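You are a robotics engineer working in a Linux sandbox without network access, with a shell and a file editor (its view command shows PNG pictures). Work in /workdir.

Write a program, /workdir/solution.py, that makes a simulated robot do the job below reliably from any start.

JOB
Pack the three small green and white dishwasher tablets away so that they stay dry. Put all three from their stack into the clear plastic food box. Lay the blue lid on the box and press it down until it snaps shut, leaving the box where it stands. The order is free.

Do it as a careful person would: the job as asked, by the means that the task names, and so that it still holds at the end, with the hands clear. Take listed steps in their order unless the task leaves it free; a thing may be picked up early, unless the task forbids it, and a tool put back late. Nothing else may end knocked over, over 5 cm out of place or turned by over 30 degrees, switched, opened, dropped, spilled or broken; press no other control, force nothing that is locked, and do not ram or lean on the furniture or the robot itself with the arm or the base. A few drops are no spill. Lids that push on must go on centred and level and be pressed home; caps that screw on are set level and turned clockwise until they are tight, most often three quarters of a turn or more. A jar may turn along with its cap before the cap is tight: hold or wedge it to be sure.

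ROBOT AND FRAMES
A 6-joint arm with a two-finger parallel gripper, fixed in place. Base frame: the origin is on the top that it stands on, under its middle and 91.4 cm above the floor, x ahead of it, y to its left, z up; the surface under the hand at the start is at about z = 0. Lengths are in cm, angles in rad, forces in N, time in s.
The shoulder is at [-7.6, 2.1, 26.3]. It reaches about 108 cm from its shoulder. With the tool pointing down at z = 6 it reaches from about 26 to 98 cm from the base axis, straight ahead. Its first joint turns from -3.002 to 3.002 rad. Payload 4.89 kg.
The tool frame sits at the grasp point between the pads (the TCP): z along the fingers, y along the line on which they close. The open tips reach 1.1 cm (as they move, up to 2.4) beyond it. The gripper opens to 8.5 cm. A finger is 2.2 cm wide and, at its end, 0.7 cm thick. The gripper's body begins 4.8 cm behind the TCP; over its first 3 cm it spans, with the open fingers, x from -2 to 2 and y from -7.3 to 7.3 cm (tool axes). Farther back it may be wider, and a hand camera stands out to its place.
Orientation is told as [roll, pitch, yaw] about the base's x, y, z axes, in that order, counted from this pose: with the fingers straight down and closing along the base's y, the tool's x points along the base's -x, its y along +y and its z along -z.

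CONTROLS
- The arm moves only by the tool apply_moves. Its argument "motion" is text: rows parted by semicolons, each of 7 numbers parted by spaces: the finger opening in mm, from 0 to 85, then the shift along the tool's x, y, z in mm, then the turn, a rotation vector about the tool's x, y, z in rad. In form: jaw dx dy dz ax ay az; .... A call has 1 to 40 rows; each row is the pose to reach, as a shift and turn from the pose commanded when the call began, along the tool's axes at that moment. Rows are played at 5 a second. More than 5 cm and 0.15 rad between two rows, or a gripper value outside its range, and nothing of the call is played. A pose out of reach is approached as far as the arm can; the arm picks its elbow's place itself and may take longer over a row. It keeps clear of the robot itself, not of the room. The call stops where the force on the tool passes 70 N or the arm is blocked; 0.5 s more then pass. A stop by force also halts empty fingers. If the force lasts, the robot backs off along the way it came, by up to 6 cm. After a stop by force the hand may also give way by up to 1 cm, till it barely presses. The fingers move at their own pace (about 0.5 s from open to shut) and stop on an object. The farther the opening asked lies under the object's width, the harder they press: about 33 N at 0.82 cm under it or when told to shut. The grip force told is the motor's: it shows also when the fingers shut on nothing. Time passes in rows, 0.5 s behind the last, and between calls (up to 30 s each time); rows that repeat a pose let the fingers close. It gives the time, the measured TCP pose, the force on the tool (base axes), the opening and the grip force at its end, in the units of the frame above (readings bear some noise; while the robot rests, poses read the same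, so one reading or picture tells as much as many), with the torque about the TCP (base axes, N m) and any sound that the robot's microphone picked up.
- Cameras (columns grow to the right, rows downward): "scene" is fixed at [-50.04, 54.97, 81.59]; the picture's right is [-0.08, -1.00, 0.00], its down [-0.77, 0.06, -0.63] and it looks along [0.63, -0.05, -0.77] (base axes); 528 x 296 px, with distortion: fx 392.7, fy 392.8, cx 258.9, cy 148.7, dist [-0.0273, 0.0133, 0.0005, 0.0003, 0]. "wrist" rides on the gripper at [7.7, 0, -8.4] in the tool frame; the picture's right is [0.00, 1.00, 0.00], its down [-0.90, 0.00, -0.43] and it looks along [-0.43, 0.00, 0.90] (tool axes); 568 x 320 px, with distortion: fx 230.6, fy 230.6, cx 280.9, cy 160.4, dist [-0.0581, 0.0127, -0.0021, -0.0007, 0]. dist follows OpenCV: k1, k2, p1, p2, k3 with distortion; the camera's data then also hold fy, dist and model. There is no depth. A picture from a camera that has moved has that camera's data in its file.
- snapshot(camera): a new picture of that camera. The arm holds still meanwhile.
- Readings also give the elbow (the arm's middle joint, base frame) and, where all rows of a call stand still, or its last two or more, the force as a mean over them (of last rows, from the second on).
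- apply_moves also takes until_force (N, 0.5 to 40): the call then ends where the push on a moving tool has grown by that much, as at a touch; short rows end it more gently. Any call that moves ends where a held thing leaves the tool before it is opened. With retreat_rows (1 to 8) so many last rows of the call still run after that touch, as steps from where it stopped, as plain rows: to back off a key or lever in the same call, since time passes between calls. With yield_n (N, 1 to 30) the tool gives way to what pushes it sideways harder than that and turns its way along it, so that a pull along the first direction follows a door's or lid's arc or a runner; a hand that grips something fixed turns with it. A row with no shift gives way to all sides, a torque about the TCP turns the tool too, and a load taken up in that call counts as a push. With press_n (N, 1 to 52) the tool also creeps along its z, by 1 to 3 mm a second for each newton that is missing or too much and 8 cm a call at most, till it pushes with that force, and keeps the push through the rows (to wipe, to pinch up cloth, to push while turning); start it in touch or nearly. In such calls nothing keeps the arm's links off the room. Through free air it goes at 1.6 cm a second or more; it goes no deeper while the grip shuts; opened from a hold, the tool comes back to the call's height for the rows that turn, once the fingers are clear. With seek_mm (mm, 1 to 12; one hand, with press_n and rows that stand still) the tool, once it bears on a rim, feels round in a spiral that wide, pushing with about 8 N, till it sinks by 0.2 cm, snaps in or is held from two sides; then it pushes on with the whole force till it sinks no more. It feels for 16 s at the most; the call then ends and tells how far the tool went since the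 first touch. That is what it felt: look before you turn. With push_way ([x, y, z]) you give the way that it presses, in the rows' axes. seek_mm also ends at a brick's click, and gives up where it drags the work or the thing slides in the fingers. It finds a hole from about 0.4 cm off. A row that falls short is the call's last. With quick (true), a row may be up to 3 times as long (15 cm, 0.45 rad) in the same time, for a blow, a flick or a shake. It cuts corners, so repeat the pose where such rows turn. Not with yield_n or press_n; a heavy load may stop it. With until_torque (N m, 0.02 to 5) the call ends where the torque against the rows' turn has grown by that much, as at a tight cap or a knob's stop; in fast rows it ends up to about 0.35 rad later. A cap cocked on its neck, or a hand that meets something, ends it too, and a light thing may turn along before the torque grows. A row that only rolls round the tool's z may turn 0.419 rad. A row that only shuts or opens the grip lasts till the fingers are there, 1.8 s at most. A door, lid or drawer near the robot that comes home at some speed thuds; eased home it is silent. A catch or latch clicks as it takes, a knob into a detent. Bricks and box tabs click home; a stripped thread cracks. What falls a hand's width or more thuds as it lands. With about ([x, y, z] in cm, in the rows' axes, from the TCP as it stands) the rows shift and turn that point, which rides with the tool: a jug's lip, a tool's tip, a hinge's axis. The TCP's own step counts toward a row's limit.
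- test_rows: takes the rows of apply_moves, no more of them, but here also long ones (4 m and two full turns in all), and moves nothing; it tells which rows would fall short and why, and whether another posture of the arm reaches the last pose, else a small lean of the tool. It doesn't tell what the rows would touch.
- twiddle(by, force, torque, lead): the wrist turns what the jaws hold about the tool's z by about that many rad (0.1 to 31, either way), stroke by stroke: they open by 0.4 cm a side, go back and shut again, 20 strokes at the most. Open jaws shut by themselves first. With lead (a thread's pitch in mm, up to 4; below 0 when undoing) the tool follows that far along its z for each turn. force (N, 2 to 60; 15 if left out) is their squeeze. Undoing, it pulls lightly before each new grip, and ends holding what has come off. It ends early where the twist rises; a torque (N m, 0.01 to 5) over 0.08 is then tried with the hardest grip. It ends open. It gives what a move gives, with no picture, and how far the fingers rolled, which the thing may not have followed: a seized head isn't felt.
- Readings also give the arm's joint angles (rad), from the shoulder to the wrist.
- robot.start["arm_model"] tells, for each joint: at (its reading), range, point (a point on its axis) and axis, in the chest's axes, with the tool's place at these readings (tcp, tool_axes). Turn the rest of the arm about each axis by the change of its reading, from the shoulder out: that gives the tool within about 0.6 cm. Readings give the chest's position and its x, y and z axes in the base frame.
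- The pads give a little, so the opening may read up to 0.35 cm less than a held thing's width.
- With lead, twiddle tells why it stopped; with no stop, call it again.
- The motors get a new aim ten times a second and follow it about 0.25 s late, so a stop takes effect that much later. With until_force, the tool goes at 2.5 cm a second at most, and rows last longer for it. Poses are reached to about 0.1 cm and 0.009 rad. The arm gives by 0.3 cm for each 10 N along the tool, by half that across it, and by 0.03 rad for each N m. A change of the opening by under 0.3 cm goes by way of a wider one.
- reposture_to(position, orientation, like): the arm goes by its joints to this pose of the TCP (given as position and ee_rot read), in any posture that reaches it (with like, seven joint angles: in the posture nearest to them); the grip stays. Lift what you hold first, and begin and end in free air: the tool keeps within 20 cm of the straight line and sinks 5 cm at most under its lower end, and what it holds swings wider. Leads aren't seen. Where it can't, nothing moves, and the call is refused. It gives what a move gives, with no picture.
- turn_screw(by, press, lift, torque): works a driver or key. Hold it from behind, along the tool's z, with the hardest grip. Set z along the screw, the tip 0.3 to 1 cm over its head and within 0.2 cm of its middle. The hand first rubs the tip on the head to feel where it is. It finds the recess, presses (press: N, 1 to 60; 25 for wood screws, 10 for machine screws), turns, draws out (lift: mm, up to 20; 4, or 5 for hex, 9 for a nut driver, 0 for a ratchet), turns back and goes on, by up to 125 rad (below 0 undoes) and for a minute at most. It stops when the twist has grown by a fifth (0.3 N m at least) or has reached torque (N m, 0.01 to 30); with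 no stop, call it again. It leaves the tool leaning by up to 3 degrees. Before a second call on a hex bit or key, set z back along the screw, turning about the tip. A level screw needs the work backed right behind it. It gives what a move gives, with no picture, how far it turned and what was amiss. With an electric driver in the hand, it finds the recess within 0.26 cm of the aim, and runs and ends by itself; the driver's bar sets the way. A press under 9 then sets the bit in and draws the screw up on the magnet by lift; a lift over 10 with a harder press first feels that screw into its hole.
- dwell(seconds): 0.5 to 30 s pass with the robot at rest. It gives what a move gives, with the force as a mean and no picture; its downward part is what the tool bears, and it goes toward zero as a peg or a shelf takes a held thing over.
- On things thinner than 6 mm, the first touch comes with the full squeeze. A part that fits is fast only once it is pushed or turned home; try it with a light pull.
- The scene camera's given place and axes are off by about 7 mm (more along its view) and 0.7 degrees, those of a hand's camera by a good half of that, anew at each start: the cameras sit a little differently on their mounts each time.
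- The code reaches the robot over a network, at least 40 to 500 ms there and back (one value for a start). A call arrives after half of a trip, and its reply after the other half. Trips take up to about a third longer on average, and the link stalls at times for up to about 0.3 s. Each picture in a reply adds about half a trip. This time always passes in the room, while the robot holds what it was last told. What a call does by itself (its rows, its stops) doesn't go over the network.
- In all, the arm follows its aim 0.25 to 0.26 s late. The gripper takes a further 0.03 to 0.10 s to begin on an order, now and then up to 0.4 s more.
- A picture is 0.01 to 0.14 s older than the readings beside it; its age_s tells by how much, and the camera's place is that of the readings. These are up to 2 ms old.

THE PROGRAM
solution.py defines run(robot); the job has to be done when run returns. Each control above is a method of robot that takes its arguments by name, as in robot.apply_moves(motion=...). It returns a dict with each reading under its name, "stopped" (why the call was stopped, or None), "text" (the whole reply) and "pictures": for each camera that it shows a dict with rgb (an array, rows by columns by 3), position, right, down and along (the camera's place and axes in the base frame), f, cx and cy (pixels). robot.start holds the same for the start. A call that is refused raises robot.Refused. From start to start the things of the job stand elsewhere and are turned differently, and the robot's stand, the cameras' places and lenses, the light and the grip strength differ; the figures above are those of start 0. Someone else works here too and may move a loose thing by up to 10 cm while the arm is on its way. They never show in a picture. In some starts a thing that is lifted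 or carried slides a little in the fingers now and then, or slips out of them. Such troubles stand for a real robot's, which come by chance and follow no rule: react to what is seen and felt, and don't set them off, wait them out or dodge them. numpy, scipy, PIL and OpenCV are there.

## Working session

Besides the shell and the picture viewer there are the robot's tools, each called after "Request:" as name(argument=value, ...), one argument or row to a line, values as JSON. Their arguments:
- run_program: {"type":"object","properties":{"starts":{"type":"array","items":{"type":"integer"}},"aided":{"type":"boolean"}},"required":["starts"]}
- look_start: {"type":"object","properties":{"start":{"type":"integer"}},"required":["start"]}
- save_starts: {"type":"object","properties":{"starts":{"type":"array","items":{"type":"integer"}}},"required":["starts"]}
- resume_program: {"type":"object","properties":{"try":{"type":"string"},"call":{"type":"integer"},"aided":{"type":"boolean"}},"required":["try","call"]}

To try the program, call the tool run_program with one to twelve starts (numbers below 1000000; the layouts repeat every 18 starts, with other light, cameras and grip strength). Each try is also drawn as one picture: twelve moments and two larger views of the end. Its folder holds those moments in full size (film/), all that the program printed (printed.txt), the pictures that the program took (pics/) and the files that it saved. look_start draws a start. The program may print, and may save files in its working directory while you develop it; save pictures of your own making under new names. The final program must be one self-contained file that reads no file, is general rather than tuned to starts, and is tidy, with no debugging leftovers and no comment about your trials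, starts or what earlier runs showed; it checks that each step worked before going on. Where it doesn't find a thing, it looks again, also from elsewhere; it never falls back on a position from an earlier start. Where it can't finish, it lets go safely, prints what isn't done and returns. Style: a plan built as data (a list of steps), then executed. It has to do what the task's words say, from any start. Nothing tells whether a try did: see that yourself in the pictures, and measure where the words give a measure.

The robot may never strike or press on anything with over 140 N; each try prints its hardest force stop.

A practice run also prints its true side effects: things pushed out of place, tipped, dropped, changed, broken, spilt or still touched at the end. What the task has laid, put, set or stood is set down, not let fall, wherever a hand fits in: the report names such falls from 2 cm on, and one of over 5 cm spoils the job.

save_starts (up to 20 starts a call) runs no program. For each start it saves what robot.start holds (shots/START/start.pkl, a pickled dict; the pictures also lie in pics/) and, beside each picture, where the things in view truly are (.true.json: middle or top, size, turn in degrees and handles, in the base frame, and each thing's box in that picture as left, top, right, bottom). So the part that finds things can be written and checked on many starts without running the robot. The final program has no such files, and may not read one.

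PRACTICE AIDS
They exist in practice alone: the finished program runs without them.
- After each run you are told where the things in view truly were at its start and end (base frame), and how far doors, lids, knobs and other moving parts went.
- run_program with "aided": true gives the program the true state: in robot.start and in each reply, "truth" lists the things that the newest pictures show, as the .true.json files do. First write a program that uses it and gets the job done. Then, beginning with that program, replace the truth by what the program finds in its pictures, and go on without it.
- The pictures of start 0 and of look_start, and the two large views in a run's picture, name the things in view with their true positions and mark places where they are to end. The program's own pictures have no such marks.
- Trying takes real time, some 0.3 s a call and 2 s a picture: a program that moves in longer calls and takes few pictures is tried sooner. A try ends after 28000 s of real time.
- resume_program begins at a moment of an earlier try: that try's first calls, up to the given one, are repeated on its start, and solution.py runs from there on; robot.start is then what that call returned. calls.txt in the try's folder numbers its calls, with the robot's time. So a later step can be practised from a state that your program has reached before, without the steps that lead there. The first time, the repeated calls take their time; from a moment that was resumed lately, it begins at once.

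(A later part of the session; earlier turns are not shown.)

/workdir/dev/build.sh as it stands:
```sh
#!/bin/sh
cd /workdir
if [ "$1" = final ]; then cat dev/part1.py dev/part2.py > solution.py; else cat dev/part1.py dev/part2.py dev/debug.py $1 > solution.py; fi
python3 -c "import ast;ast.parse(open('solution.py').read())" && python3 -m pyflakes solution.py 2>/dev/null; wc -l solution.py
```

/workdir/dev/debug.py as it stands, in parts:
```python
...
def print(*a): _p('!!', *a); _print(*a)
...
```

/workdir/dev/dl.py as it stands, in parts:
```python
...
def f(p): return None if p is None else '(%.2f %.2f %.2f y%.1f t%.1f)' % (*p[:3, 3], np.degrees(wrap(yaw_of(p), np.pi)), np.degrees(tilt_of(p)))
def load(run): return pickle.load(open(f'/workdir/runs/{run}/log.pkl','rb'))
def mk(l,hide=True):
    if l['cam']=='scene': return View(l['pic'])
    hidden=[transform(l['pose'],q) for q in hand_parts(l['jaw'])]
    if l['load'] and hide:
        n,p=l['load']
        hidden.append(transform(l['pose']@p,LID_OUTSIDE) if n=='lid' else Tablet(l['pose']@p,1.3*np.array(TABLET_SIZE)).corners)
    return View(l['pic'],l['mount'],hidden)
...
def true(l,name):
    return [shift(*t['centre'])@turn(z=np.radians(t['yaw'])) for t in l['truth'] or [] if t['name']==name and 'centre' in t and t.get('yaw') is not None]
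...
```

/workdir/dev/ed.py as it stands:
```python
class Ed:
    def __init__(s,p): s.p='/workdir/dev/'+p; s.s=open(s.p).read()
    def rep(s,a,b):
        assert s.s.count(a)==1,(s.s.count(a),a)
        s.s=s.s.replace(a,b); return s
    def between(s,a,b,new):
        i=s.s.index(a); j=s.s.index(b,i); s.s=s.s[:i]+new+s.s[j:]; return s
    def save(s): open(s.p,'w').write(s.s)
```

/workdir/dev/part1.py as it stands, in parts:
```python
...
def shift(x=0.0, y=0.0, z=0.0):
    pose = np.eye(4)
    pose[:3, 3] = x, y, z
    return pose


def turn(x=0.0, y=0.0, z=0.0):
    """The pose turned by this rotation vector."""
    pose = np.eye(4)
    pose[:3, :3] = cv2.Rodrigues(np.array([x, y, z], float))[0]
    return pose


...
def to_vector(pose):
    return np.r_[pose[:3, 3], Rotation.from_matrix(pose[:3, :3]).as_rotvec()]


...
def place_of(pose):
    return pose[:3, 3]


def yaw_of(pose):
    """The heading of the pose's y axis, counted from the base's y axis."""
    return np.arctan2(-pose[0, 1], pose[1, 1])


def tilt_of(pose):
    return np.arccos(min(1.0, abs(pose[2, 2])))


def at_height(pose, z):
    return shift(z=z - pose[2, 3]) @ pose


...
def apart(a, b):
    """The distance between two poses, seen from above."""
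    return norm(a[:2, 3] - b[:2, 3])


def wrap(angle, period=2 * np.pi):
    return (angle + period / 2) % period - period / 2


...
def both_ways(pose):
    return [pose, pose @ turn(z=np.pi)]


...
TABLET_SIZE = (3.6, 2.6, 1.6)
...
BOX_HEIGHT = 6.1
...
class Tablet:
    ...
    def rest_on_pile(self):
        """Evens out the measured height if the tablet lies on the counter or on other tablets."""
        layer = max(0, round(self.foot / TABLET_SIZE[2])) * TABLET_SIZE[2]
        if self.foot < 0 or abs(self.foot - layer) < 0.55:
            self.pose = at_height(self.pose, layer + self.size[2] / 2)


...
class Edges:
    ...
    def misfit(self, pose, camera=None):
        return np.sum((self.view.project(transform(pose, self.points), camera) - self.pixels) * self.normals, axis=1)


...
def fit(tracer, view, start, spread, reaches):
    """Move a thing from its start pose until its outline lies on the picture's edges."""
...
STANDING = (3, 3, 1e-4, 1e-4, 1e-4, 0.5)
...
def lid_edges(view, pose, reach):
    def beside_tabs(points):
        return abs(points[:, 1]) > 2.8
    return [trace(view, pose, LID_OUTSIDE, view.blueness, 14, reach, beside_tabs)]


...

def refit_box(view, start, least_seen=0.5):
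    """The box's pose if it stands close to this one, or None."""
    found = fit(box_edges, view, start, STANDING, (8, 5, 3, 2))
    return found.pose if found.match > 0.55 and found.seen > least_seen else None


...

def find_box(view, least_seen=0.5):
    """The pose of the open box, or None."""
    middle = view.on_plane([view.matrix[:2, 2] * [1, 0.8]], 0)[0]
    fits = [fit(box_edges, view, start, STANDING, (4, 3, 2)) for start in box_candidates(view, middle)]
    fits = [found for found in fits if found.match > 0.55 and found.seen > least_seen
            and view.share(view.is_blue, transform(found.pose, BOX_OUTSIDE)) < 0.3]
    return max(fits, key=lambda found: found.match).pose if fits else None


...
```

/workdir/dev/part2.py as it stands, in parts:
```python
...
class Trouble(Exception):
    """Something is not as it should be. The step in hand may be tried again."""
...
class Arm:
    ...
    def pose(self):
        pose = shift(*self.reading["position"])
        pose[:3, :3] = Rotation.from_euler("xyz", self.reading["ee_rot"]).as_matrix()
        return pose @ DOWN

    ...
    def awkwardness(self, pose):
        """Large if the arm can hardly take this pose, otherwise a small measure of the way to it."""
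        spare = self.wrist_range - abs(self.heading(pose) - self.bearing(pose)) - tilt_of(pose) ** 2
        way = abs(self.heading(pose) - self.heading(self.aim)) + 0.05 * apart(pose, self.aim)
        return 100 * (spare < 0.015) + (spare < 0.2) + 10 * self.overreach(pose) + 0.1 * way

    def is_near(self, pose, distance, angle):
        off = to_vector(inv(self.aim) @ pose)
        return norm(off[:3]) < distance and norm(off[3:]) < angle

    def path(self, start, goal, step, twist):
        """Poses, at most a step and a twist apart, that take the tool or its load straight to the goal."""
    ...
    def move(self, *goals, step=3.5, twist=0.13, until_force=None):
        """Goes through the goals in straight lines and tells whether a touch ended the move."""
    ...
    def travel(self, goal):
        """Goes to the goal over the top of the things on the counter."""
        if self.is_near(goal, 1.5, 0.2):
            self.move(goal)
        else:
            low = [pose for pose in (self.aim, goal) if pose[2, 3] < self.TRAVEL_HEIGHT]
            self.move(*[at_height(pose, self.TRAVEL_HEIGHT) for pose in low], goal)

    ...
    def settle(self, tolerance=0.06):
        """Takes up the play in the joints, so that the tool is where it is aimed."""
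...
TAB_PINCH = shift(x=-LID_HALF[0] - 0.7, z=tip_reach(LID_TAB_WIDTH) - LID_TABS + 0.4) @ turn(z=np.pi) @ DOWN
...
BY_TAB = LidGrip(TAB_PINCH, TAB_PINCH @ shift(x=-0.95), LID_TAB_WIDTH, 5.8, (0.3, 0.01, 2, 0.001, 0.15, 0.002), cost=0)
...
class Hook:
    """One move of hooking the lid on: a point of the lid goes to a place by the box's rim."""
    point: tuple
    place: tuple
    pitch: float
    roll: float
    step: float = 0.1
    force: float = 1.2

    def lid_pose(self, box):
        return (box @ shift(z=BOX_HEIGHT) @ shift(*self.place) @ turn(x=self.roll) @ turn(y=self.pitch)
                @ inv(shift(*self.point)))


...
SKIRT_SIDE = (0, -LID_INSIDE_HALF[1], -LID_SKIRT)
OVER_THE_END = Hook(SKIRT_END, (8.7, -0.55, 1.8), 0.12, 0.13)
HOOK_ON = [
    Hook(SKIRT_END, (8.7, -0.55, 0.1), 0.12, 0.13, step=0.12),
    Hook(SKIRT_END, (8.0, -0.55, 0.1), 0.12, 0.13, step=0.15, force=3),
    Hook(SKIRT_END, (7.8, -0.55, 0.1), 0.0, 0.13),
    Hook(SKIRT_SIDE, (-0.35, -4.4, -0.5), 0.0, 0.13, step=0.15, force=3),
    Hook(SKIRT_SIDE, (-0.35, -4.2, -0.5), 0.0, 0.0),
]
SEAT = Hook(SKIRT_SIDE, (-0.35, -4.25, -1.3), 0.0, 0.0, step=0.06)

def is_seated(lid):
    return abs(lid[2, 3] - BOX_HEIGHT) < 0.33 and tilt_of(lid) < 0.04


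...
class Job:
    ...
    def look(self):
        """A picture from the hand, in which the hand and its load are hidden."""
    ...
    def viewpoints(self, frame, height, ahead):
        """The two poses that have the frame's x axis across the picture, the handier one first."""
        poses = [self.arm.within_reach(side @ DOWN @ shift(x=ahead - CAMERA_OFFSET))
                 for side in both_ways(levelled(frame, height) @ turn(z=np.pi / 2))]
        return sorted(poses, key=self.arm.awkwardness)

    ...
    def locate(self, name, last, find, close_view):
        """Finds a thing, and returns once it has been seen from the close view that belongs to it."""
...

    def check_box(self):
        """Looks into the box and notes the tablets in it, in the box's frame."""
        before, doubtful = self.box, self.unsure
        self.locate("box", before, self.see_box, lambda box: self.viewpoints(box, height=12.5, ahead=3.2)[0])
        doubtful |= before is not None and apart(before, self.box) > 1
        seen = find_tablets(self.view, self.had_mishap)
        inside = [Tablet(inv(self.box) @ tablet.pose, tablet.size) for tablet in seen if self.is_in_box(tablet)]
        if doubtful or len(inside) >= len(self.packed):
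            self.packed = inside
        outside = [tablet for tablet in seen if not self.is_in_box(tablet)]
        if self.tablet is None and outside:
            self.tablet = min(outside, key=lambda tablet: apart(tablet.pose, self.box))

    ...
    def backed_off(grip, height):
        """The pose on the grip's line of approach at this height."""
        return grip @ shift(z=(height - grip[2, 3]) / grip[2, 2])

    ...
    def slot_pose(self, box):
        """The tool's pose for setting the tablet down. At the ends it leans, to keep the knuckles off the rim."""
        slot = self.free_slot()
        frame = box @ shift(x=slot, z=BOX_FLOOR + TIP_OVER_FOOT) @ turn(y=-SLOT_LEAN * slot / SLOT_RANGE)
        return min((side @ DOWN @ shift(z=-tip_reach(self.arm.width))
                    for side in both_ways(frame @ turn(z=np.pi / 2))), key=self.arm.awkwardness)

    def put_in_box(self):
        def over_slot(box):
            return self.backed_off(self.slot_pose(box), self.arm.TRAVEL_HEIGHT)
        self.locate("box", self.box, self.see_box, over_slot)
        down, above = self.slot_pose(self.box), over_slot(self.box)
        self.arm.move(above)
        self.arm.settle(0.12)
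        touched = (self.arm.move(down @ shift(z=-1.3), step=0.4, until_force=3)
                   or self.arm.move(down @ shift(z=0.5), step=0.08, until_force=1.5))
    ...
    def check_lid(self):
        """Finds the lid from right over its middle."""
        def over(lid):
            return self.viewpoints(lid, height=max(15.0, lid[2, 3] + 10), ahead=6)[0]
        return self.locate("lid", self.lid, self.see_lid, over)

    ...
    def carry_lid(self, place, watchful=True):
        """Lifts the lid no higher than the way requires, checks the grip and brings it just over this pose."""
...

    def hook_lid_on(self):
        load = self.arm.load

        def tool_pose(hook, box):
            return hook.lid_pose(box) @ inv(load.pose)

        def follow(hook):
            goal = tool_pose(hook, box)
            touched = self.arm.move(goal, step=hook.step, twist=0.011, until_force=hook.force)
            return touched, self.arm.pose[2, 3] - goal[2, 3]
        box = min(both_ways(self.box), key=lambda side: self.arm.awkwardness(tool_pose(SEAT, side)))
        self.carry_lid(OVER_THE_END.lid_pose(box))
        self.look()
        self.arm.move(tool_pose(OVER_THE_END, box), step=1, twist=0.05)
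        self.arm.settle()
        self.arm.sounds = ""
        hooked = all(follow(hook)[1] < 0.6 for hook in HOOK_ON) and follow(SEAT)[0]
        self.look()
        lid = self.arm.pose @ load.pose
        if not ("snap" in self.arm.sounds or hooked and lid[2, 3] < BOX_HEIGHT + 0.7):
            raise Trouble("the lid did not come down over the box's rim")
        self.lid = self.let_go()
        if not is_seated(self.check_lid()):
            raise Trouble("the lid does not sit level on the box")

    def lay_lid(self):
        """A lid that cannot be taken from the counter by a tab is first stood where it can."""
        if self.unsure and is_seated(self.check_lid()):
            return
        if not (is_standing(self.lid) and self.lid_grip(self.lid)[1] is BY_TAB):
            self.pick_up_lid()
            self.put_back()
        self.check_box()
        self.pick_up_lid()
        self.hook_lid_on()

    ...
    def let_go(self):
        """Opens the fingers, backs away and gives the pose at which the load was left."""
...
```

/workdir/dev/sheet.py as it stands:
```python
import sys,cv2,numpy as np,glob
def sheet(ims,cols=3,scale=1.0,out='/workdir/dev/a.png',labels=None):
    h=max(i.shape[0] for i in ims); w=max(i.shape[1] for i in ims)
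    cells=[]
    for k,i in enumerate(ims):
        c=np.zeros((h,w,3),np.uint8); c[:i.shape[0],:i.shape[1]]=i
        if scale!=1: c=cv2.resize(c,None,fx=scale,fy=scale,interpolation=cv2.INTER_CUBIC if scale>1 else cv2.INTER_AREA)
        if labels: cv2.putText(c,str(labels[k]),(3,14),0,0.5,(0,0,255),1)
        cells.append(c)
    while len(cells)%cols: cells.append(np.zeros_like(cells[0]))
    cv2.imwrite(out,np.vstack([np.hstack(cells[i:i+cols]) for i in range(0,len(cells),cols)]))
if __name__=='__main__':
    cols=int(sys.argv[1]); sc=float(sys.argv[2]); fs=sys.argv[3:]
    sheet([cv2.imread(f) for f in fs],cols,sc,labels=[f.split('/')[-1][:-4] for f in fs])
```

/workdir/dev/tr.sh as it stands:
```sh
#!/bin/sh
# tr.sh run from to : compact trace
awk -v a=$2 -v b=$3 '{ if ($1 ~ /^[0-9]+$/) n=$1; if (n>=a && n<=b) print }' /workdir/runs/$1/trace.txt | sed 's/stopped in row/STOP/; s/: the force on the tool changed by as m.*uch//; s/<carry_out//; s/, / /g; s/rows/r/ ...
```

```bash
cd /workdir/dev && cat > t_close.py <<'E'
from dl import *
import os
from multiprocessing import Pool
def one(d):
    run=os.path.basename(d); L=load(run); out=[]
    for i,l in enumerate(L):
        if l['cam']=='wrist' and not l['load'] and abs(l['pose'][2,3]-12.5)<0.3 and true(l,'food box'):
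            b=true(l,'food box')[-1]; b=at_height(b,0)
            if apart(b,l['pose'])>5.5: continue
            v=mk(l)
            r=fit(box_edges,v,b@shift(0.1,-0.1)@turn(z=0.01),STANDING,(8,5,3,2))
            out.append('%.2f'%r.match)
    return run+' '+' '.join(out[:9])
with Pool(4) as p: print('\n'.join(p.map(one,sorted(sum((glob.glob('/workdir/runs/%s_start*'%a) for a in sys.argv[1:]),[])))))
E
nproc; python3 t_close.py 020 021 026 028 030
```

```text
2
020_start2 0.98 0.99 1.00 0.99
020_start4 0.92 0.97 0.98 1.00
021_start10 0.95 0.94 0.95 0.89
021_start11 0.97 0.95 0.98 0.93
021_start12 0.93 0.95 0.94 0.98 0.98 0.93
021_start13 0.94 0.94 0.94 0.91
021_start14 0.99 0.98 0.99 0.96
021_start15 0.93 0.94 0.96 0.96 0.97
021_start16 0.90 0.94 0.94 0.94
021_start17 0.93 0.95 0.94 0.90
021_start7 0.91 0.93 0.94 0.93 0.89 0.94
021_start8 0.94 0.85 0.88 0.88 0.95
021_start9 0.95 0.92 0.92 0.91
026_start10 0.95 0.95 0.94 0.92 0.92 0.92
026_start11 0.96 0.96 0.96 0.96 0.95 0.82 0.81
026_start14 1.00 0.96 0.94 0.99 1.00 0.84 0.93
026_start16 0.90 0.89 0.91 0.94 0.89 0.90 0.91
028_start0 0.95 0.96 0.96 0.90 0.93 0.95
028_start1 0.93 0.93 0.90 0.80 0.89 0.86 0.80 0.81 0.94
028_start5 0.96 0.89 0.87 0.90 0.89 0.88 0.90 0.89
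028_start6 0.86 0.79 0.86 0.88 0.87 0.84 0.87
030_start0 0.94 0.90 0.93 0.92 0.90 0.88 0.94 0.95
030_start3 0.96 0.97 0.96 0.96 0.95 0.99 0.96 0.96 0.97
030_start7 0.91 0.88 0.89 0.94 0.95 0.95 0.94 0.94 0.95
030_start9 0.96 0.92 0.91 0.95 0.88 0.87 0.89 0.89
```

```bash
cd /workdir && dev/tr.sh 030_start7 160 200 200 | grep -v "^[0-9]* t[0-9]* \(set_open\|settle\)" | sed 's/dish \[[^]]*\] [-0-9.]* t[0-9]* | //g' | grep -v "travel<locate"; dev/tr.sh 030_start7 243 257 200 | grep -v "^[0-9]* t[0-9]* \(set_open\|settle\)" | sed 's/dish \[[^]]*\] [-0-9.]* t[0-9]* | //g';  dev/tr.sh 030_start7 277 291 200 | grep -v "^[0-9]* t[0-9]* \(set_open\|settle\)" | sed 's/dish \[[^]]*\] [-0-9.]* t[0-9]* | //g'
```

```text
161 t307 move<ease_onto_tab<pick_up_lid 11 r  [3.82 73.9 2.53] [0.002 0.002 -1.578] [-1.0 -0.6 -0.2] 5.75 0.1  
162 t309 ease_onto_tab<pick_up_lid<lay_lid 7 r  [3.92 74.25 2.51] [0.001 0.004 -1.576] [-0.6 -0.5 0.8] 5.0 5.9  
163 t311 grasp<pick_up_lid<lay_lid 4 r  [3.92 74.25 2.52] [0.002 0.004 -1.578] [0.6 0.7 0.9] 5.0 29.1  
164 t313 move<carry_lid<hook_lid_on 10 r  [3.72 74.2 11.07] [0.002 0.002 -1.576] [0.5 -0.2 -0.9] 5.0 29.3  
165 PIC 37 wrist food [-1.7 52.3 3.0] -157.0 t0 | lid [3.8 83.2 10.4] -90.0 t0
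     measure_held_lid ([-8.94 -0.058 -0.629 -0.001 0.003 3.138] '(3.71 83.14 10.46 y89.5 t0.1)')
166 t318 move<carry_lid<hook_lid_on 18 r  [5.35 56.37 13.63] [-0.129 -0.114 0.412] [-0.6 -0.1 0.1] 5.0 27.9  
167 PIC 38 wrist food [-1.7 52.3 3.0] -157.0 t0 | lid [-2.7 52.7 11.2] 24.0 t13
     measure_held_lid ([-9.147 -0.043 -1.318 -0.121 0.003 3.137] '(-2.76 52.60 11.30 y22.6 t13.3)')
168 t320 move<hook_lid_on<lay_lid 3 r  [5.7 56.51 11.46] [-0.126 -0.043 0.404] [-0.2 -0.5 1.0] 5.0 29.1  
170 t324 move<follow<<genexpr> 15 r 1.2 [5.55 56.42 9.76] [-0.126 -0.043 0.404] [-0.4 0.0 -0.5] 5.0 28.5  
171 t326 move<follow<<genexpr> 5 r 3 [6.12 56.64 9.76] [-0.126 -0.043 0.404] [0.1 -1.1 -0.1] 5.0 28.7  
172 t328 move<follow<<genexpr> 11 r 1.2 [6.57 56.69 8.48] [-0.129 0.038 0.391] [-0.4 0.4 -0.5] 5.0 28.8 STOP 9 a 
173 PIC 39 wrist food [-1.5 52.4 3.0] -157.0 t0 | lid [-1.8 53.0 7.5] 23.0 t8
     measure_held_lid ([-9.152 -0.039 -1.283 -0.12 0.002 3.136] '(-1.85 53.00 7.56 y22.5 t7.8)')
!! While trying to lay the lid on the box: the lid did not come down over the box's rim.
174 t330 move<carry_lid<put_back 5 r  [6.52 56.79 12.33] [-0.127 0.047 0.391] [-0.4 0.1 -0.3] 5.0 28.8  
175 t334 move<carry_lid<put_back 15 r  [6.93 74.17 10.89] [-0.005 0.079 -1.241] [0.3 0.9 -0.1] 5.0 28.4  
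176 t339 move<put_back<recover 20 r 2 [6.91 74.12 3.26] [-0.004 0.085 -1.241] [-0.4 -0.9 1.1] 5.0 28.7  
177 t342 move<put_back<recover 11 r 1.5 [6.76 74.14 2.5] [-0.004 0.084 -1.243] [-1.0 -1.1 -0.3] 5.0 28.8 STOP 10  
178 t344 release<let_go<put_back 6 r  [6.75 74.23 2.48] [-0.009 0.075 -1.242] [0.3 -0.7 -1.0] 5.56 0.1  
179 t346 move<let_go<put_back 9 r  [7.01 73.14 12.61] [-0.009 0.075 -1.242] [-0.2 -0.3 0.4] 5.56 0.0  
180 t348 move<rise<recover 5 r  [7.23 73.07 19.99] [-0.009 0.075 -1.242] [-0.7 0.2 0.7] 5.56 0.0  
182 PIC 40 wrist food [-1.5 52.4 3.0] -157.0 t0 | lid [3.8 82.9 1.8] -71.0 t0
     see_lid (3.65 82.83 1.90 y-71.6 t0.0)
184 PIC 41 wrist food [-1.5 52.4 3.0] -157.0 t0 | lid [3.8 82.9 1.8] -71.0 t0
     see_lid (3.67 82.82 1.90 y-71.5 t0.0)
186 PIC 42 wrist food [-1.5 52.4 3.0] -157.0 t0 | lid [3.8 82.9 1.8] -71.0 t0
     see_box (-1.58 52.34 -0.00 y22.9 t0.0)
     check_box ['(-4.66 -0.20 1.25 y-89.1 t0.0)' '(-0.03 0.24 1.43 y-89.9 t0.0)' '(4.18 0.06 2.07 y90.0 t0.0)']
188 PIC 43 wrist food [-1.5 52.4 3.0] -157.0 t0 | lid [3.8 82.9 1.8] -71.0 t0
     see_lid (3.67 82.83 1.90 y-71.5 t0.0)
190 t368 move<travel<pick_up_lid 22 r  [4.91 76.86 12.97] [0.0 -0.002 0.66] [0.5 -1.6 -0.1] 5.82 0.0  
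191 t372 move<travel<pick_up_lid 17 r  [6.83 73.21 10.47] [0.0 0.002 -1.245] [-1.2 0.0 0.6] 5.82 0.1  
192 t376 move<pick_up_lid<lay_lid 20 r 3 [6.83 73.13 2.62] [0.0 0.002 -1.245] [-0.9 -0.1 0.1] 5.82 0.1  
194 t380 move<ease_onto_tab<pick_up_lid 11 r  [6.5 74.24 2.49] [0.0 0.002 -1.245] [-0.2 -0.1 -0.5] 5.82 0.1  
195 t383 ease_onto_tab<pick_up_lid<lay_lid 7 r  [6.48 74.47 2.54] [0.0 0.0 -1.253] [0.3 -0.3 -0.1] 5.02 8.3  
196 t384 grasp<pick_up_lid<lay_lid 4 r  [6.47 74.47 2.53] [0.0 0.002 -1.253] [0.8 -0.6 0.3] 5.02 29.4  
197 t387 move<carry_lid<hook_lid_on 10 r  [6.44 74.45 11.03] [0.0 0.0 -1.253] [0.2 0.2 -0.2] 5.02 28.8  
198 PIC 44 wrist food [-1.5 52.4 3.0] -157.0 t0 | lid [3.6 83.1 9.6] -72.0 t5
!! While trying to lay the lid on the box: the lid sits badly in the fingers.
199 t389 move<carry_lid<put_back 2 r  [6.54 74.52 12.03] [0.0 0.0 -1.253] [0.7 0.4 0.0] 5.02 29.4  
200 t390 move<carry_lid<put_back 5 r  [6.7 74.28 3.37] [0.0 0.005 -1.244] [-1.2 0.9 1.1] 5.02 28.8  
243 t481 grasp<pick_up_lid<lay_lid 4 r  [6.35 75.02 2.41] [0.0 0.006 -1.263] [0.2 0.4 -0.2] 5.0 29.0  
244 t483 move<carry_lid<hook_lid_on 10 r  [6.41 74.93 11.1] [0.0 0.004 -1.263] [1.1 0.2 -0.8] 5.0 28.7  
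245 PIC 53 wrist food [-1.5 52.4 3.0] -157.0 t0 | lid [3.7 83.6 10.5] -73.0 t0
     measure_held_lid ([-8.986 -0.055 -0.541 -0.002 0.002 3.135] '(3.63 83.48 10.59 y-72.7 t0.2)')
246 t488 move<carry_lid<hook_lid_on 16 r  [5.48 56.38 13.4] [-0.131 -0.118 0.421] [-0.4 0.5 0.3] 5.0 29.4  
247 PIC 54 wrist food [-1.5 52.4 3.0] -157.0 t0 | lid [-2.6 52.7 11.7] 24.0 t10
     measure_held_lid ([-9.119 -0.038 -0.533 -0.003 0.001 3.136] '(-2.68 52.61 11.81 y22.9 t10.2)')
248 t489 move<hook_lid_on<lay_lid 4 r  [5.68 56.46 11.11] [-0.131 -0.117 0.419] [0.0 0.5 -0.3] 5.0 29.2  
250 t494 move<follow<<genexpr> 15 r 1.2 [5.48 56.57 9.69] [-0.131 -0.117 0.419] [0.4 0.1 -0.1] 5.0 28.8  
251 t496 move<follow<<genexpr> 5 r 3 [6.15 56.82 9.67] [-0.131 -0.117 0.419] [-0.3 -0.5 -0.3] 5.0 28.8  
252 t499 move<follow<<genexpr> 11 r 1.2 [6.64 56.81 7.82] [-0.126 -0.009 0.406] [-0.9 0.4 0.8] 5.0 28.9 STOP 11  
253 t501 move<follow<<genexpr> 6 r 3 [7.16 56.21 7.64] [-0.126 0.002 0.405] [-0.6 -0.5 0.2] 5.0 29.1  
254 t503 move<follow<<genexpr> 12 r 1.2 [7.07 55.96 7.36] [-0.07 0.002 0.405] [-0.3 0.7 1.1] 5.0 28.9 STOP 7 a 
255 t504 move<follow<hook_lid_on 20 r 1.2 [7.08 55.99 7.38] [-0.061 0.0 0.405] [-1.0 0.4 1.1] 5.0 28.7 STOP 3 a 
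256 PIC 55 wrist food [-1.1 52.3 3.0] -157.0 t0 | lid [-1.2 52.4 6.7] 23.0 t4
     measure_held_lid ([-9.138 -0.027 -0.573 -0.005 0.001 3.137] '(-1.29 52.33 6.81 y23.0 t3.5)')
!! While trying to lay the lid on the box: the lid did not come down over the box's rim.
257 t506 move<carry_lid<put_back 6 r  [7.08 56.05 11.42] [-0.058 0.007 0.405] [0.0 0.2 -1.1] 5.0 29.1  
278 t557 move<ease_onto_tab<pick_up_lid 11 r  [7.04 74.18 2.49] [0.005 0.0 -1.246] [-0.2 0.5 0.1] 5.81 0.1  
279 t559 ease_onto_tab<pick_up_lid<lay_lid 7 r  [6.96 74.33 2.53] [0.005 0.0 -1.246] [-0.8 0.6 0.3] 5.0 4.7  
280 t561 grasp<pick_up_lid<lay_lid 4 r  [6.97 74.34 2.53] [0.005 0.0 -1.246] [0.1 -0.4 -0.2] 5.0 28.9  
281 t563 move<carry_lid<hook_lid_on 10 r  [6.88 74.37 11.07] [0.005 -0.002 -1.246] [0.0 0.0 0.2] 5.0 29.5  
282 PIC 60 wrist food [-1.1 52.3 3.0] -157.0 t0 | lid [4.0 82.9 10.4] -71.0 t0
     measure_held_lid ([-8.967 -0.074 -0.566 0.005 0.002 3.135] '(3.95 82.84 10.49 y-71.8 t0.2)')
283 t568 move<carry_lid<hook_lid_on 16 r  [5.83 56.57 13.84] [-0.136 -0.122 0.415] [0.2 0.1 0.4] 5.0 29.5  
284 PIC 61 wrist food [-1.1 52.3 3.0] -157.0 t0 | lid [-2.2 52.9 11.7] 24.0 t13
     measure_held_lid ([-9.171 -0.046 -0.995 -0.071 0.002 3.138] '(-2.32 52.78 11.75 y22.7 t12.4)')
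285 t569 move<hook_lid_on<lay_lid 3 r  [6.06 56.61 11.59] [-0.134 -0.08 0.407] [-0.1 -0.2 -0.2] 5.0 29.4  
287 t574 move<follow<<genexpr> 15 r 1.2 [5.97 56.5 9.55] [-0.135 -0.073 0.416] [-0.3 -0.4 -1.3] 5.0 29.4  
288 t576 move<follow<<genexpr> 5 r 3 [6.6 56.75 9.64] [-0.134 -0.072 0.415] [-0.1 -0.8 0.1] 5.0 29.1  
289 t577 move<follow<<genexpr> 11 r 1.2 [6.96 56.7 8.76] [-0.131 -0.026 0.403] [0.2 -0.4 -1.0] 5.0 29.1 STOP 6 a 
290 PIC 62 wrist food [-1.0 52.7 3.0] -159.0 t0 | lid [-1.3 53.0 7.1] 24.0 t10
     measure_held_lid ([-9.191 -0.048 -1.372 -0.138 0.002 3.136] '(-1.37 52.90 7.17 y22.7 t10.0)')
!! While trying to lay the lid on the box: the lid did not come down over the box's rim.
291 t580 move<carry_lid<put_back 6 r  [7.0 56.71 13.34] [-0.131 -0.019 0.405] [0.2 -0.1 0.1] 5.0 29.0  
```

```bash
cd /workdir/dev && cat > t_held.py <<'E'
from dl import *
import os
from multiprocessing import Pool
def one(d):
    run=os.path.basename(d); L=load(run); out=[]
    for i,l in enumerate(L):
        if l['load'] and l['load'][0]=='lid':
            v=mk(l,hide=False); p=l['load'][1]
            s=''
            for sag in (0,0.1):
                st=l['pose']@turn(y=sag)@p
                r=fit(lid_edges,v,st,BY_TAB.play,(24, 14, 8, 5, 3, 2, 2))
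                s+=' [m%.2f z%.2f t%.1f]'%(r.match,r.pose[2,3],np.degrees(tilt_of(r.pose)))
                if sag==0: m0=r.match
            t=[(t['centre'][2],t['tilt']) for t in l['truth'] if t['name']=='lid']
            if m0<0.9: out.append('%s %d %s %s'%(run,i,s,t))
    return out
with Pool(2) as p: print('\n'.join(sum(p.map(one,sorted(sum((glob.glob('/workdir/runs/%s_start*'%a) for a in sys.argv[1:]),[]))),[])))
E
python3 t_held.py 020 021 026 028 030;  python3 dl.py 030_start7 37 44 38 39 55 62
```

```text
021_start8 24  [m0.46 z12.13 t9.8] [m0.49 z12.18 t9.8] [(11.9, 9)]
026_start14 35  [m0.74 z10.46 t1.4] [m0.73 z10.46 t1.5] [(10.5, 0)]
026_start14 36  [m0.88 z11.92 t9.8] [m0.91 z11.94 t9.5] [(11.9, 9)]
028_start6 30  [m0.78 z10.40 t1.1] [m0.78 z10.40 t1.1] [(10.4, 0)]
030_start7 44  [m0.69 z9.83 t3.6] [m0.69 z9.83 t3.6] [(9.6, 5)]
030_start7 67  [m0.75 z10.61 t1.3] [m0.74 z10.61 t1.3] [(10.4, 0)]
```

View /workdir/dev/a.png

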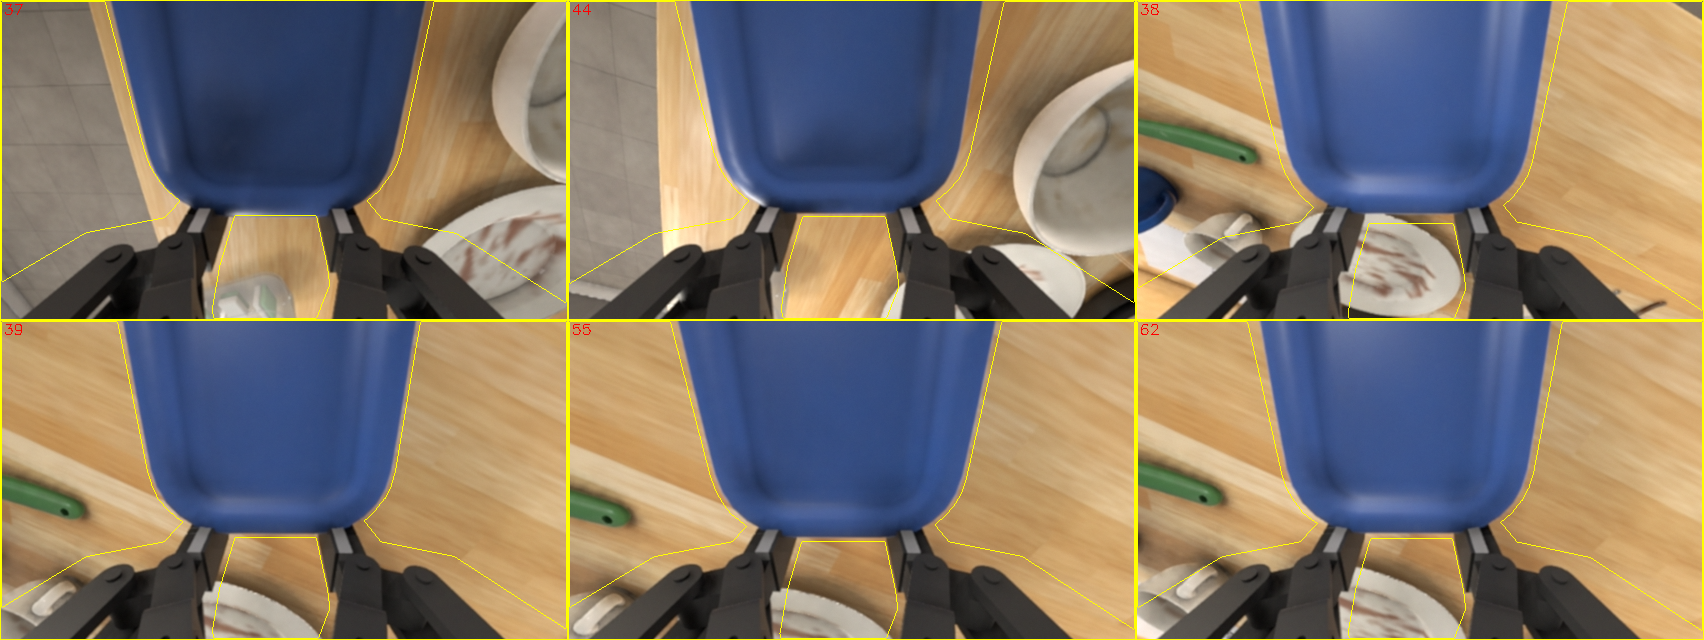

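```bash
cd /workdir/dev && cat > t_held2.py <<'E'
from dl import *
for a in sys.argv[1:]:
    run,i=a.split(':'); l=load(run)[int(i)]; v=mk(l,hide=False); p=l['load'][1]
    for play in (BY_TAB.play,(0.3, 0.03, 2, 0.001, 0.15, 0.006)):
        r=fit(lid_edges,v,l['pose']@p,play,(24, 14, 8, 5, 3, 2, 2))
        e=lid_edges(v,r.pose,3)[0]; m=e.misfit(r.pose); left=e.pixels[:,0]<284
        print(a,'m%.2f'%r.match,e.visible,len(m),'L',np.round(np.percentile(m[left],[10,50,90]),1),'R',np.round(np.percentile(m[~left],[10,50,90]),1),np.round(to_vector(inv(p)@inv(l['pose'])@r.pose),3), f(r.pose))
E
python3 t_held2.py 021_start8:24 026_start14:35 028_start6:30 030_start7:44 030_start7:67; grep -A2 "PIC 2[345] " ../runs/021_start8/trace.txt | cut -c1-250 | sed 's/dish \[[^]]*\] [-0-9.]* t[0-9]* | //g'; python3 dl.py 021_start8 23 24
```

```text
021_start8:24 m0.46 56 32 L [0.8 2.  2.8] R [-1.4 -0.   0.1] [ 0.261 -0.006  0.302 -0.    -0.009  0.001] (8.03 54.12 12.13 y-87.8 t9.8)
021_start8:24 m1.00 63 63 L [-0.1  0.   0.2] R [-0.3 -0.   0.2] [-0.133 -0.159  0.064 -0.    -0.003 -0.001] (8.17 53.70 11.93 y-87.9 t10.0)
026_start14:35 m0.74 66 66 L [0.1 0.2 0.4] R [-3.  -1.2 -0.1] [-0.042 -0.07  -0.048 -0.001  0.024  0.008] (63.58 65.24 10.46 y66.1 t1.4)
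026_start14:35 m1.00 65 65 L [-0.1  0.   0.2] R [-0.2 -0.   0.1] [-0.09  -0.139  0.064 -0.     0.003 -0.004] (63.62 65.16 10.57 y65.4 t0.4)
028_start6:30 m0.78 67 67 L [0.1 0.2 0.4] R [-2.5 -1.  -0.1] [-0.1   -0.069 -0.064 -0.001  0.016  0.007] (4.23 88.21 10.40 y90.0 t1.1)
028_start6:30 m1.00 66 66 L [-0.1  0.   0.3] R [-0.3  0.   0.1] [-0.143 -0.128  0.027 -0.    -0.003 -0.003] (4.29 88.16 10.49 y89.4 t0.3)
030_start7:44 m0.69 61 61 L [-0.5 -0.2 -0.1] R [0.5 1.3 3. ] [-0.137  0.07  -0.609  0.002  0.061 -0.009] (3.55 83.04 9.83 y-72.3 t3.6)
030_start7:44 m1.00 63 63 L [-0.2 -0.   0.1] R [-0.1  0.   0.3] [-0.173  0.135 -0.705  0.     0.076 -0.001] (3.50 82.98 9.74 y-71.9 t4.5)
030_start7:67 m0.75 52 52 L [-0.3 -0.2 -0.1] R [0.2 1.  2.5] [-0.199  0.062  0.278  0.002 -0.022 -0.008] (4.00 82.95 10.61 y-72.3 t1.3)
030_start7:67 m1.00 54 54 L [-0.1 -0.   0.1] R [-0.1  0.   0.2] [-0.201  0.126  0.18   0.    -0.004  0.001] (3.94 82.92 10.51 y-71.8 t0.3)
94 PIC 23 wrist food [7.2, 53.2, 3.0] -88.0 t0 | lid [4.0, 83.0, 1.8] -90.0 t0
     see_lid (4.09 83.02 1.90 y89.9 t0.0)
95 t168 set_opening<pick_up_lid<lay_lid 3 rows  [5.81, 82.95, 15.14] [0.002, 0.004, 0.0] [0.7, 0.3, 0.3] 5.8 0.1  
--
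106 PIC 24 wrist food [7.2, 53.2, 3.0] -88.0 t0 | lid [8.0, 53.6, 11.9] -87.0 t9
     measure_held_lid ([-9.074, 0.17, -0.574, -0.002, 0.009, 3.138], '(8.18 53.70 11.93 y-88.0 t9.9)')
107 t193 move<hook_lid_on<lay_lid 4 rows  [8.48, 44.92, 11.47] [-0.118, -0.119, -1.518] [0.2, -0.4, -0.3] 5.02 35.7  
--
117 PIC 25 wrist food [6.8, 52.7, 3.0] -88.0 t0 | lid [6.7, 52.8, 6.1] -88.0 t0
     measure_held_lid ([-9.057, 0.14, -0.636, -0.002, 0.01, 3.139], '(6.87 52.83 6.18 y-88.3 t0.4)')
118 t212 release<let_go<hook_lid_on 6 rows  [7.04, 43.79, 6.78] [0.002, 0.002, -1.538] [0.0, 0.0, 0.6] 5.55 0.0  
```

View /workdir/dev/a.png

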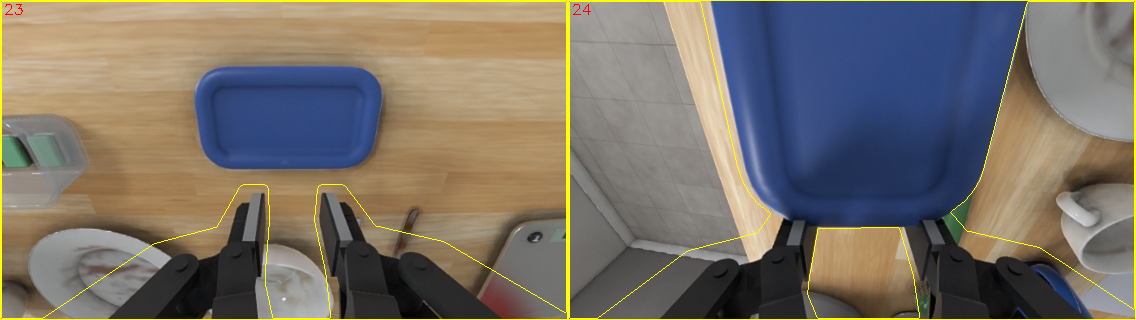

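```bash
cd /workdir/dev && cat > t_held3.py <<'E'
from dl import *
import os
from multiprocessing import Pool
PL=[BY_TAB.play,(0.3, 0.03, 2, 0.001, 0.15, 0.006),(0.3, 0.1, 2, 0.001, 0.15, 0.002),(0.3, 0.1, 2, 0.001, 0.15, 0.01),(0.3, 0.1, 2, 0.01, 0.15, 0.01)]
def one(d):
    run=os.path.basename(d); L=load(run); out=[]; bias=None
    for i,l in enumerate(L):
        t=[t for t in l['truth'] or [] if t['name']=='lid' and 'centre' in t]
        if not t or l['cam']!='wrist': continue
        if l['load'] and l['load'][0]=='lid':
            v=mk(l,hide=False); p=l['load'][1]
            if abs(p[1,3])>1: continue
            p0=inv(TAB_PINCH)
            row=[]
            for play in PL:
                r=fit(lid_edges,v,l['pose']@p0,play,(24, 14, 8, 5, 3, 2, 2))
                e=r.pose[:3,:3].T@(place_of(r.pose)-t[0]['centre'])
                row.append([r.match,*e,np.degrees(wrap(yaw_of(r.pose)-np.radians(t[0]['yaw']),np.pi))*(l['pose'][2,2]<-0.995),np.degrees(tilt_of(r.pose))-t[0]['tilt']])
            out.append(row)
    return out
with Pool(2) as p: R=np.array(sum(p.map(one,sorted(sum((glob.glob('/workdir/runs/%s_start*'%a) for a in sys.argv[1:]),[]))),[]))
np.set_printoptions(precision=2,suppress=True)
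print(R.shape)
for k,pl in enumerate(PL): print(pl,'min match %.2f'%R[:,k,0].min(),'mean',R[:,k].mean(0),'std',R[:,k].std(0),'max',abs(R[:,k,1:]-R[:,k,1:].mean(0)).max(0))
E
python3 t_held3.py 020 021 026 028 030
```

```text
(82, 5, 6)
(0.3, 0.01, 2, 0.001, 0.15, 0.002) min match 0.47 mean [ 0.98  0.03  0.01  0.08 -0.01  0.08] std [0.08 0.08 0.06 0.04 0.34 0.41] max [0.28 0.14 0.19 1.34 1.49]
(0.3, 0.03, 2, 0.001, 0.15, 0.006) min match 0.96 mean [ 1.    0.03  0.01  0.08 -0.03  0.05] std [0.01 0.07 0.07 0.03 0.25 0.31] max [0.16 0.16 0.08 0.81 0.76]
(0.3, 0.1, 2, 0.001, 0.15, 0.002) min match 0.98 mean [1.   0.03 0.01 0.08 0.01 0.05] std [0.   0.07 0.07 0.03 0.27 0.31] max [0.16 0.17 0.09 0.83 0.76]
(0.3, 0.1, 2, 0.001, 0.15, 0.01) min match 0.98 mean [ 1.    0.03  0.01  0.08 -0.03  0.05] std [0.   0.07 0.07 0.03 0.24 0.31] max [0.16 0.17 0.09 0.67 0.76]
(0.3, 0.1, 2, 0.01, 0.15, 0.01) min match 0.98 mean [ 1.    0.03  0.01  0.08 -0.03  0.02] std [0.   0.07 0.07 0.03 0.24 0.32] max [0.16 0.17 0.09 0.67 0.72]
```

```bash
cd /workdir/dev && python3 - <<'E'
from ed import Ed
e=Ed('part2.py')
e.rep("(0.3, 0.01, 2, 0.001, 0.15, 0.002)","(0.3, 0.1, 2, 0.001, 0.15, 0.01)")
e.rep('''    force: float = 1.2

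''','''    force: float = 1.2
    slack: float = 0.3

''')
e.rep("SEAT = Hook(SKIRT_SIDE, (-0.35, -4.25, -1.3), 0.0, 0.0, step=0.06)","SEAT = Hook(SKIRT_SIDE, (-0.35, -4.25, -1.3), 0.0, 0.0, step=0.06, slack=0.65)\nURGING_FORCE = 3.5")
e.between('''    def hook_lid_on(self):''','''    def lay_lid(self):''','''    def follow(self, hook, box):
        """Makes one move of the hooking and tells whether it ended with a touch.

        After an early touch the lid is measured again, as it may have slid, and urged on a little harder.
        """
        for force in (hook.force, URGING_FORCE):
            goal = hook.lid_pose(box) @ inv(self.arm.load.pose)
            touched = self.arm.move(goal, step=hook.step, twist=0.011, until_force=force)
            if self.arm.is_near(goal, hook.slack, 0.025):
                return touched
            self.look()
        raise Trouble("the lid did not come down over the box's rim")

    def hook_lid_on(self):
        arm, load = self.arm, self.arm.load
        box = min(both_ways(self.box), key=lambda side: arm.awkwardness(SEAT.lid_pose(side) @ inv(load.pose)))
        self.carry_lid(OVER_THE_END.lid_pose(box))
        self.look()
        arm.move(OVER_THE_END.lid_pose(box) @ inv(load.pose), step=1, twist=0.05)
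        arm.settle()
        arm.sounds = ""
        for hook in HOOK_ON:
            self.follow(hook, box)
        felt = self.follow(SEAT, box)
        self.look()
        if not ("snap" in arm.sounds or felt and (arm.pose @ load.pose)[2, 3] < BOX_HEIGHT + 0.7):
            raise Trouble("the lid does not rest on the box")
        self.lid = self.let_go()
        if not is_seated(self.check_lid()):
            raise Trouble("the lid does not sit level on the box")

''')
e.rep('''    def check_box(self):
        """Looks into the box and notes the tablets in it, in the box's frame."""
        before, doubtful = self.box, self.unsure
        self.locate("box", before, self.see_box, lambda box: self.viewpoints(box, height=12.5, ahead=3.2)[0])
''','''    def locate_box(self):
        self.locate("box", self.box, self.see_box, lambda box: self.viewpoints(box, height=12.5, ahead=3.2)[0])

    def check_box(self):
        """Looks into the box and notes the tablets in it, in the box's frame."""
        before, doubtful = self.box, self.unsure
        self.locate_box()
''')
e.rep('''        def over_slot(box):
            return self.backed_off(self.slot_pose(box), self.arm.TRAVEL_HEIGHT)
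        self.locate("box", self.box, self.see_box, over_slot)
        down, above = self.slot_pose(self.box), over_slot(self.box)
        self.arm.move(above)
        self.arm.settle(0.12)
''','''        def go_over_slot():
            pose = self.slot_pose(self.box)
            self.arm.travel(self.backed_off(pose, self.arm.TRAVEL_HEIGHT))
            return pose
        down = go_over_slot()
        if not box_stands_at(self.look(), self.box):
            self.locate_box()
            down = go_over_slot()
        above = self.arm.aim
        self.arm.settle(0.12)
''')
e.save()
e=Ed('part1.py')
e.rep('''def refit_box(view, start, least_seen=0.5):
    """The box's pose if it stands close to this one, or None."""
    found = fit(box_edges, view, start, STANDING, (8, 5, 3, 2))
    return found.pose if found.match > 0.55 and found.seen > least_seen else None
''','''def refit_box(view, start):
    """The box's pose if it stands close to this one, or None."""
    found = fit(box_edges, view, start, STANDING, (8, 5, 3, 2))
    return found.pose if found.match > 0.55 and found.seen > 0.5 else None


def box_stands_at(view, pose):
    """Whether the box is still at this pose, for which a poor view from close up will do."""
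    found = fit(box_edges, view, pose, STANDING, (8, 5, 3, 2))
    return found.match > 0.35 and apart(found.pose, pose) < 0.4
''')
e.rep("def find_box(view, least_seen=0.5):","def find_box(view):")
e.rep("found.match > 0.55 and found.seen > least_seen\n","found.match > 0.55 and found.seen > 0.5\n")
e.rep('''        layer = max(0, round(self.foot / TABLET_SIZE[2])) * TABLET_SIZE[2]
        if self.foot < 0 or abs(self.foot - layer) < 0.55:
''','''        on_side = self.size != TABLET_SIZE
        layer = 0.0 if on_side else max(0, round(self.foot / TABLET_SIZE[2])) * TABLET_SIZE[2]
        if self.foot < 0 or abs(self.foot - layer) < (1.2 if on_side else 0.55):
''')
e.save()
E
grep -n "least_seen" part1.py part2.py; ./build.sh
```

```text
1268 solution.py
```

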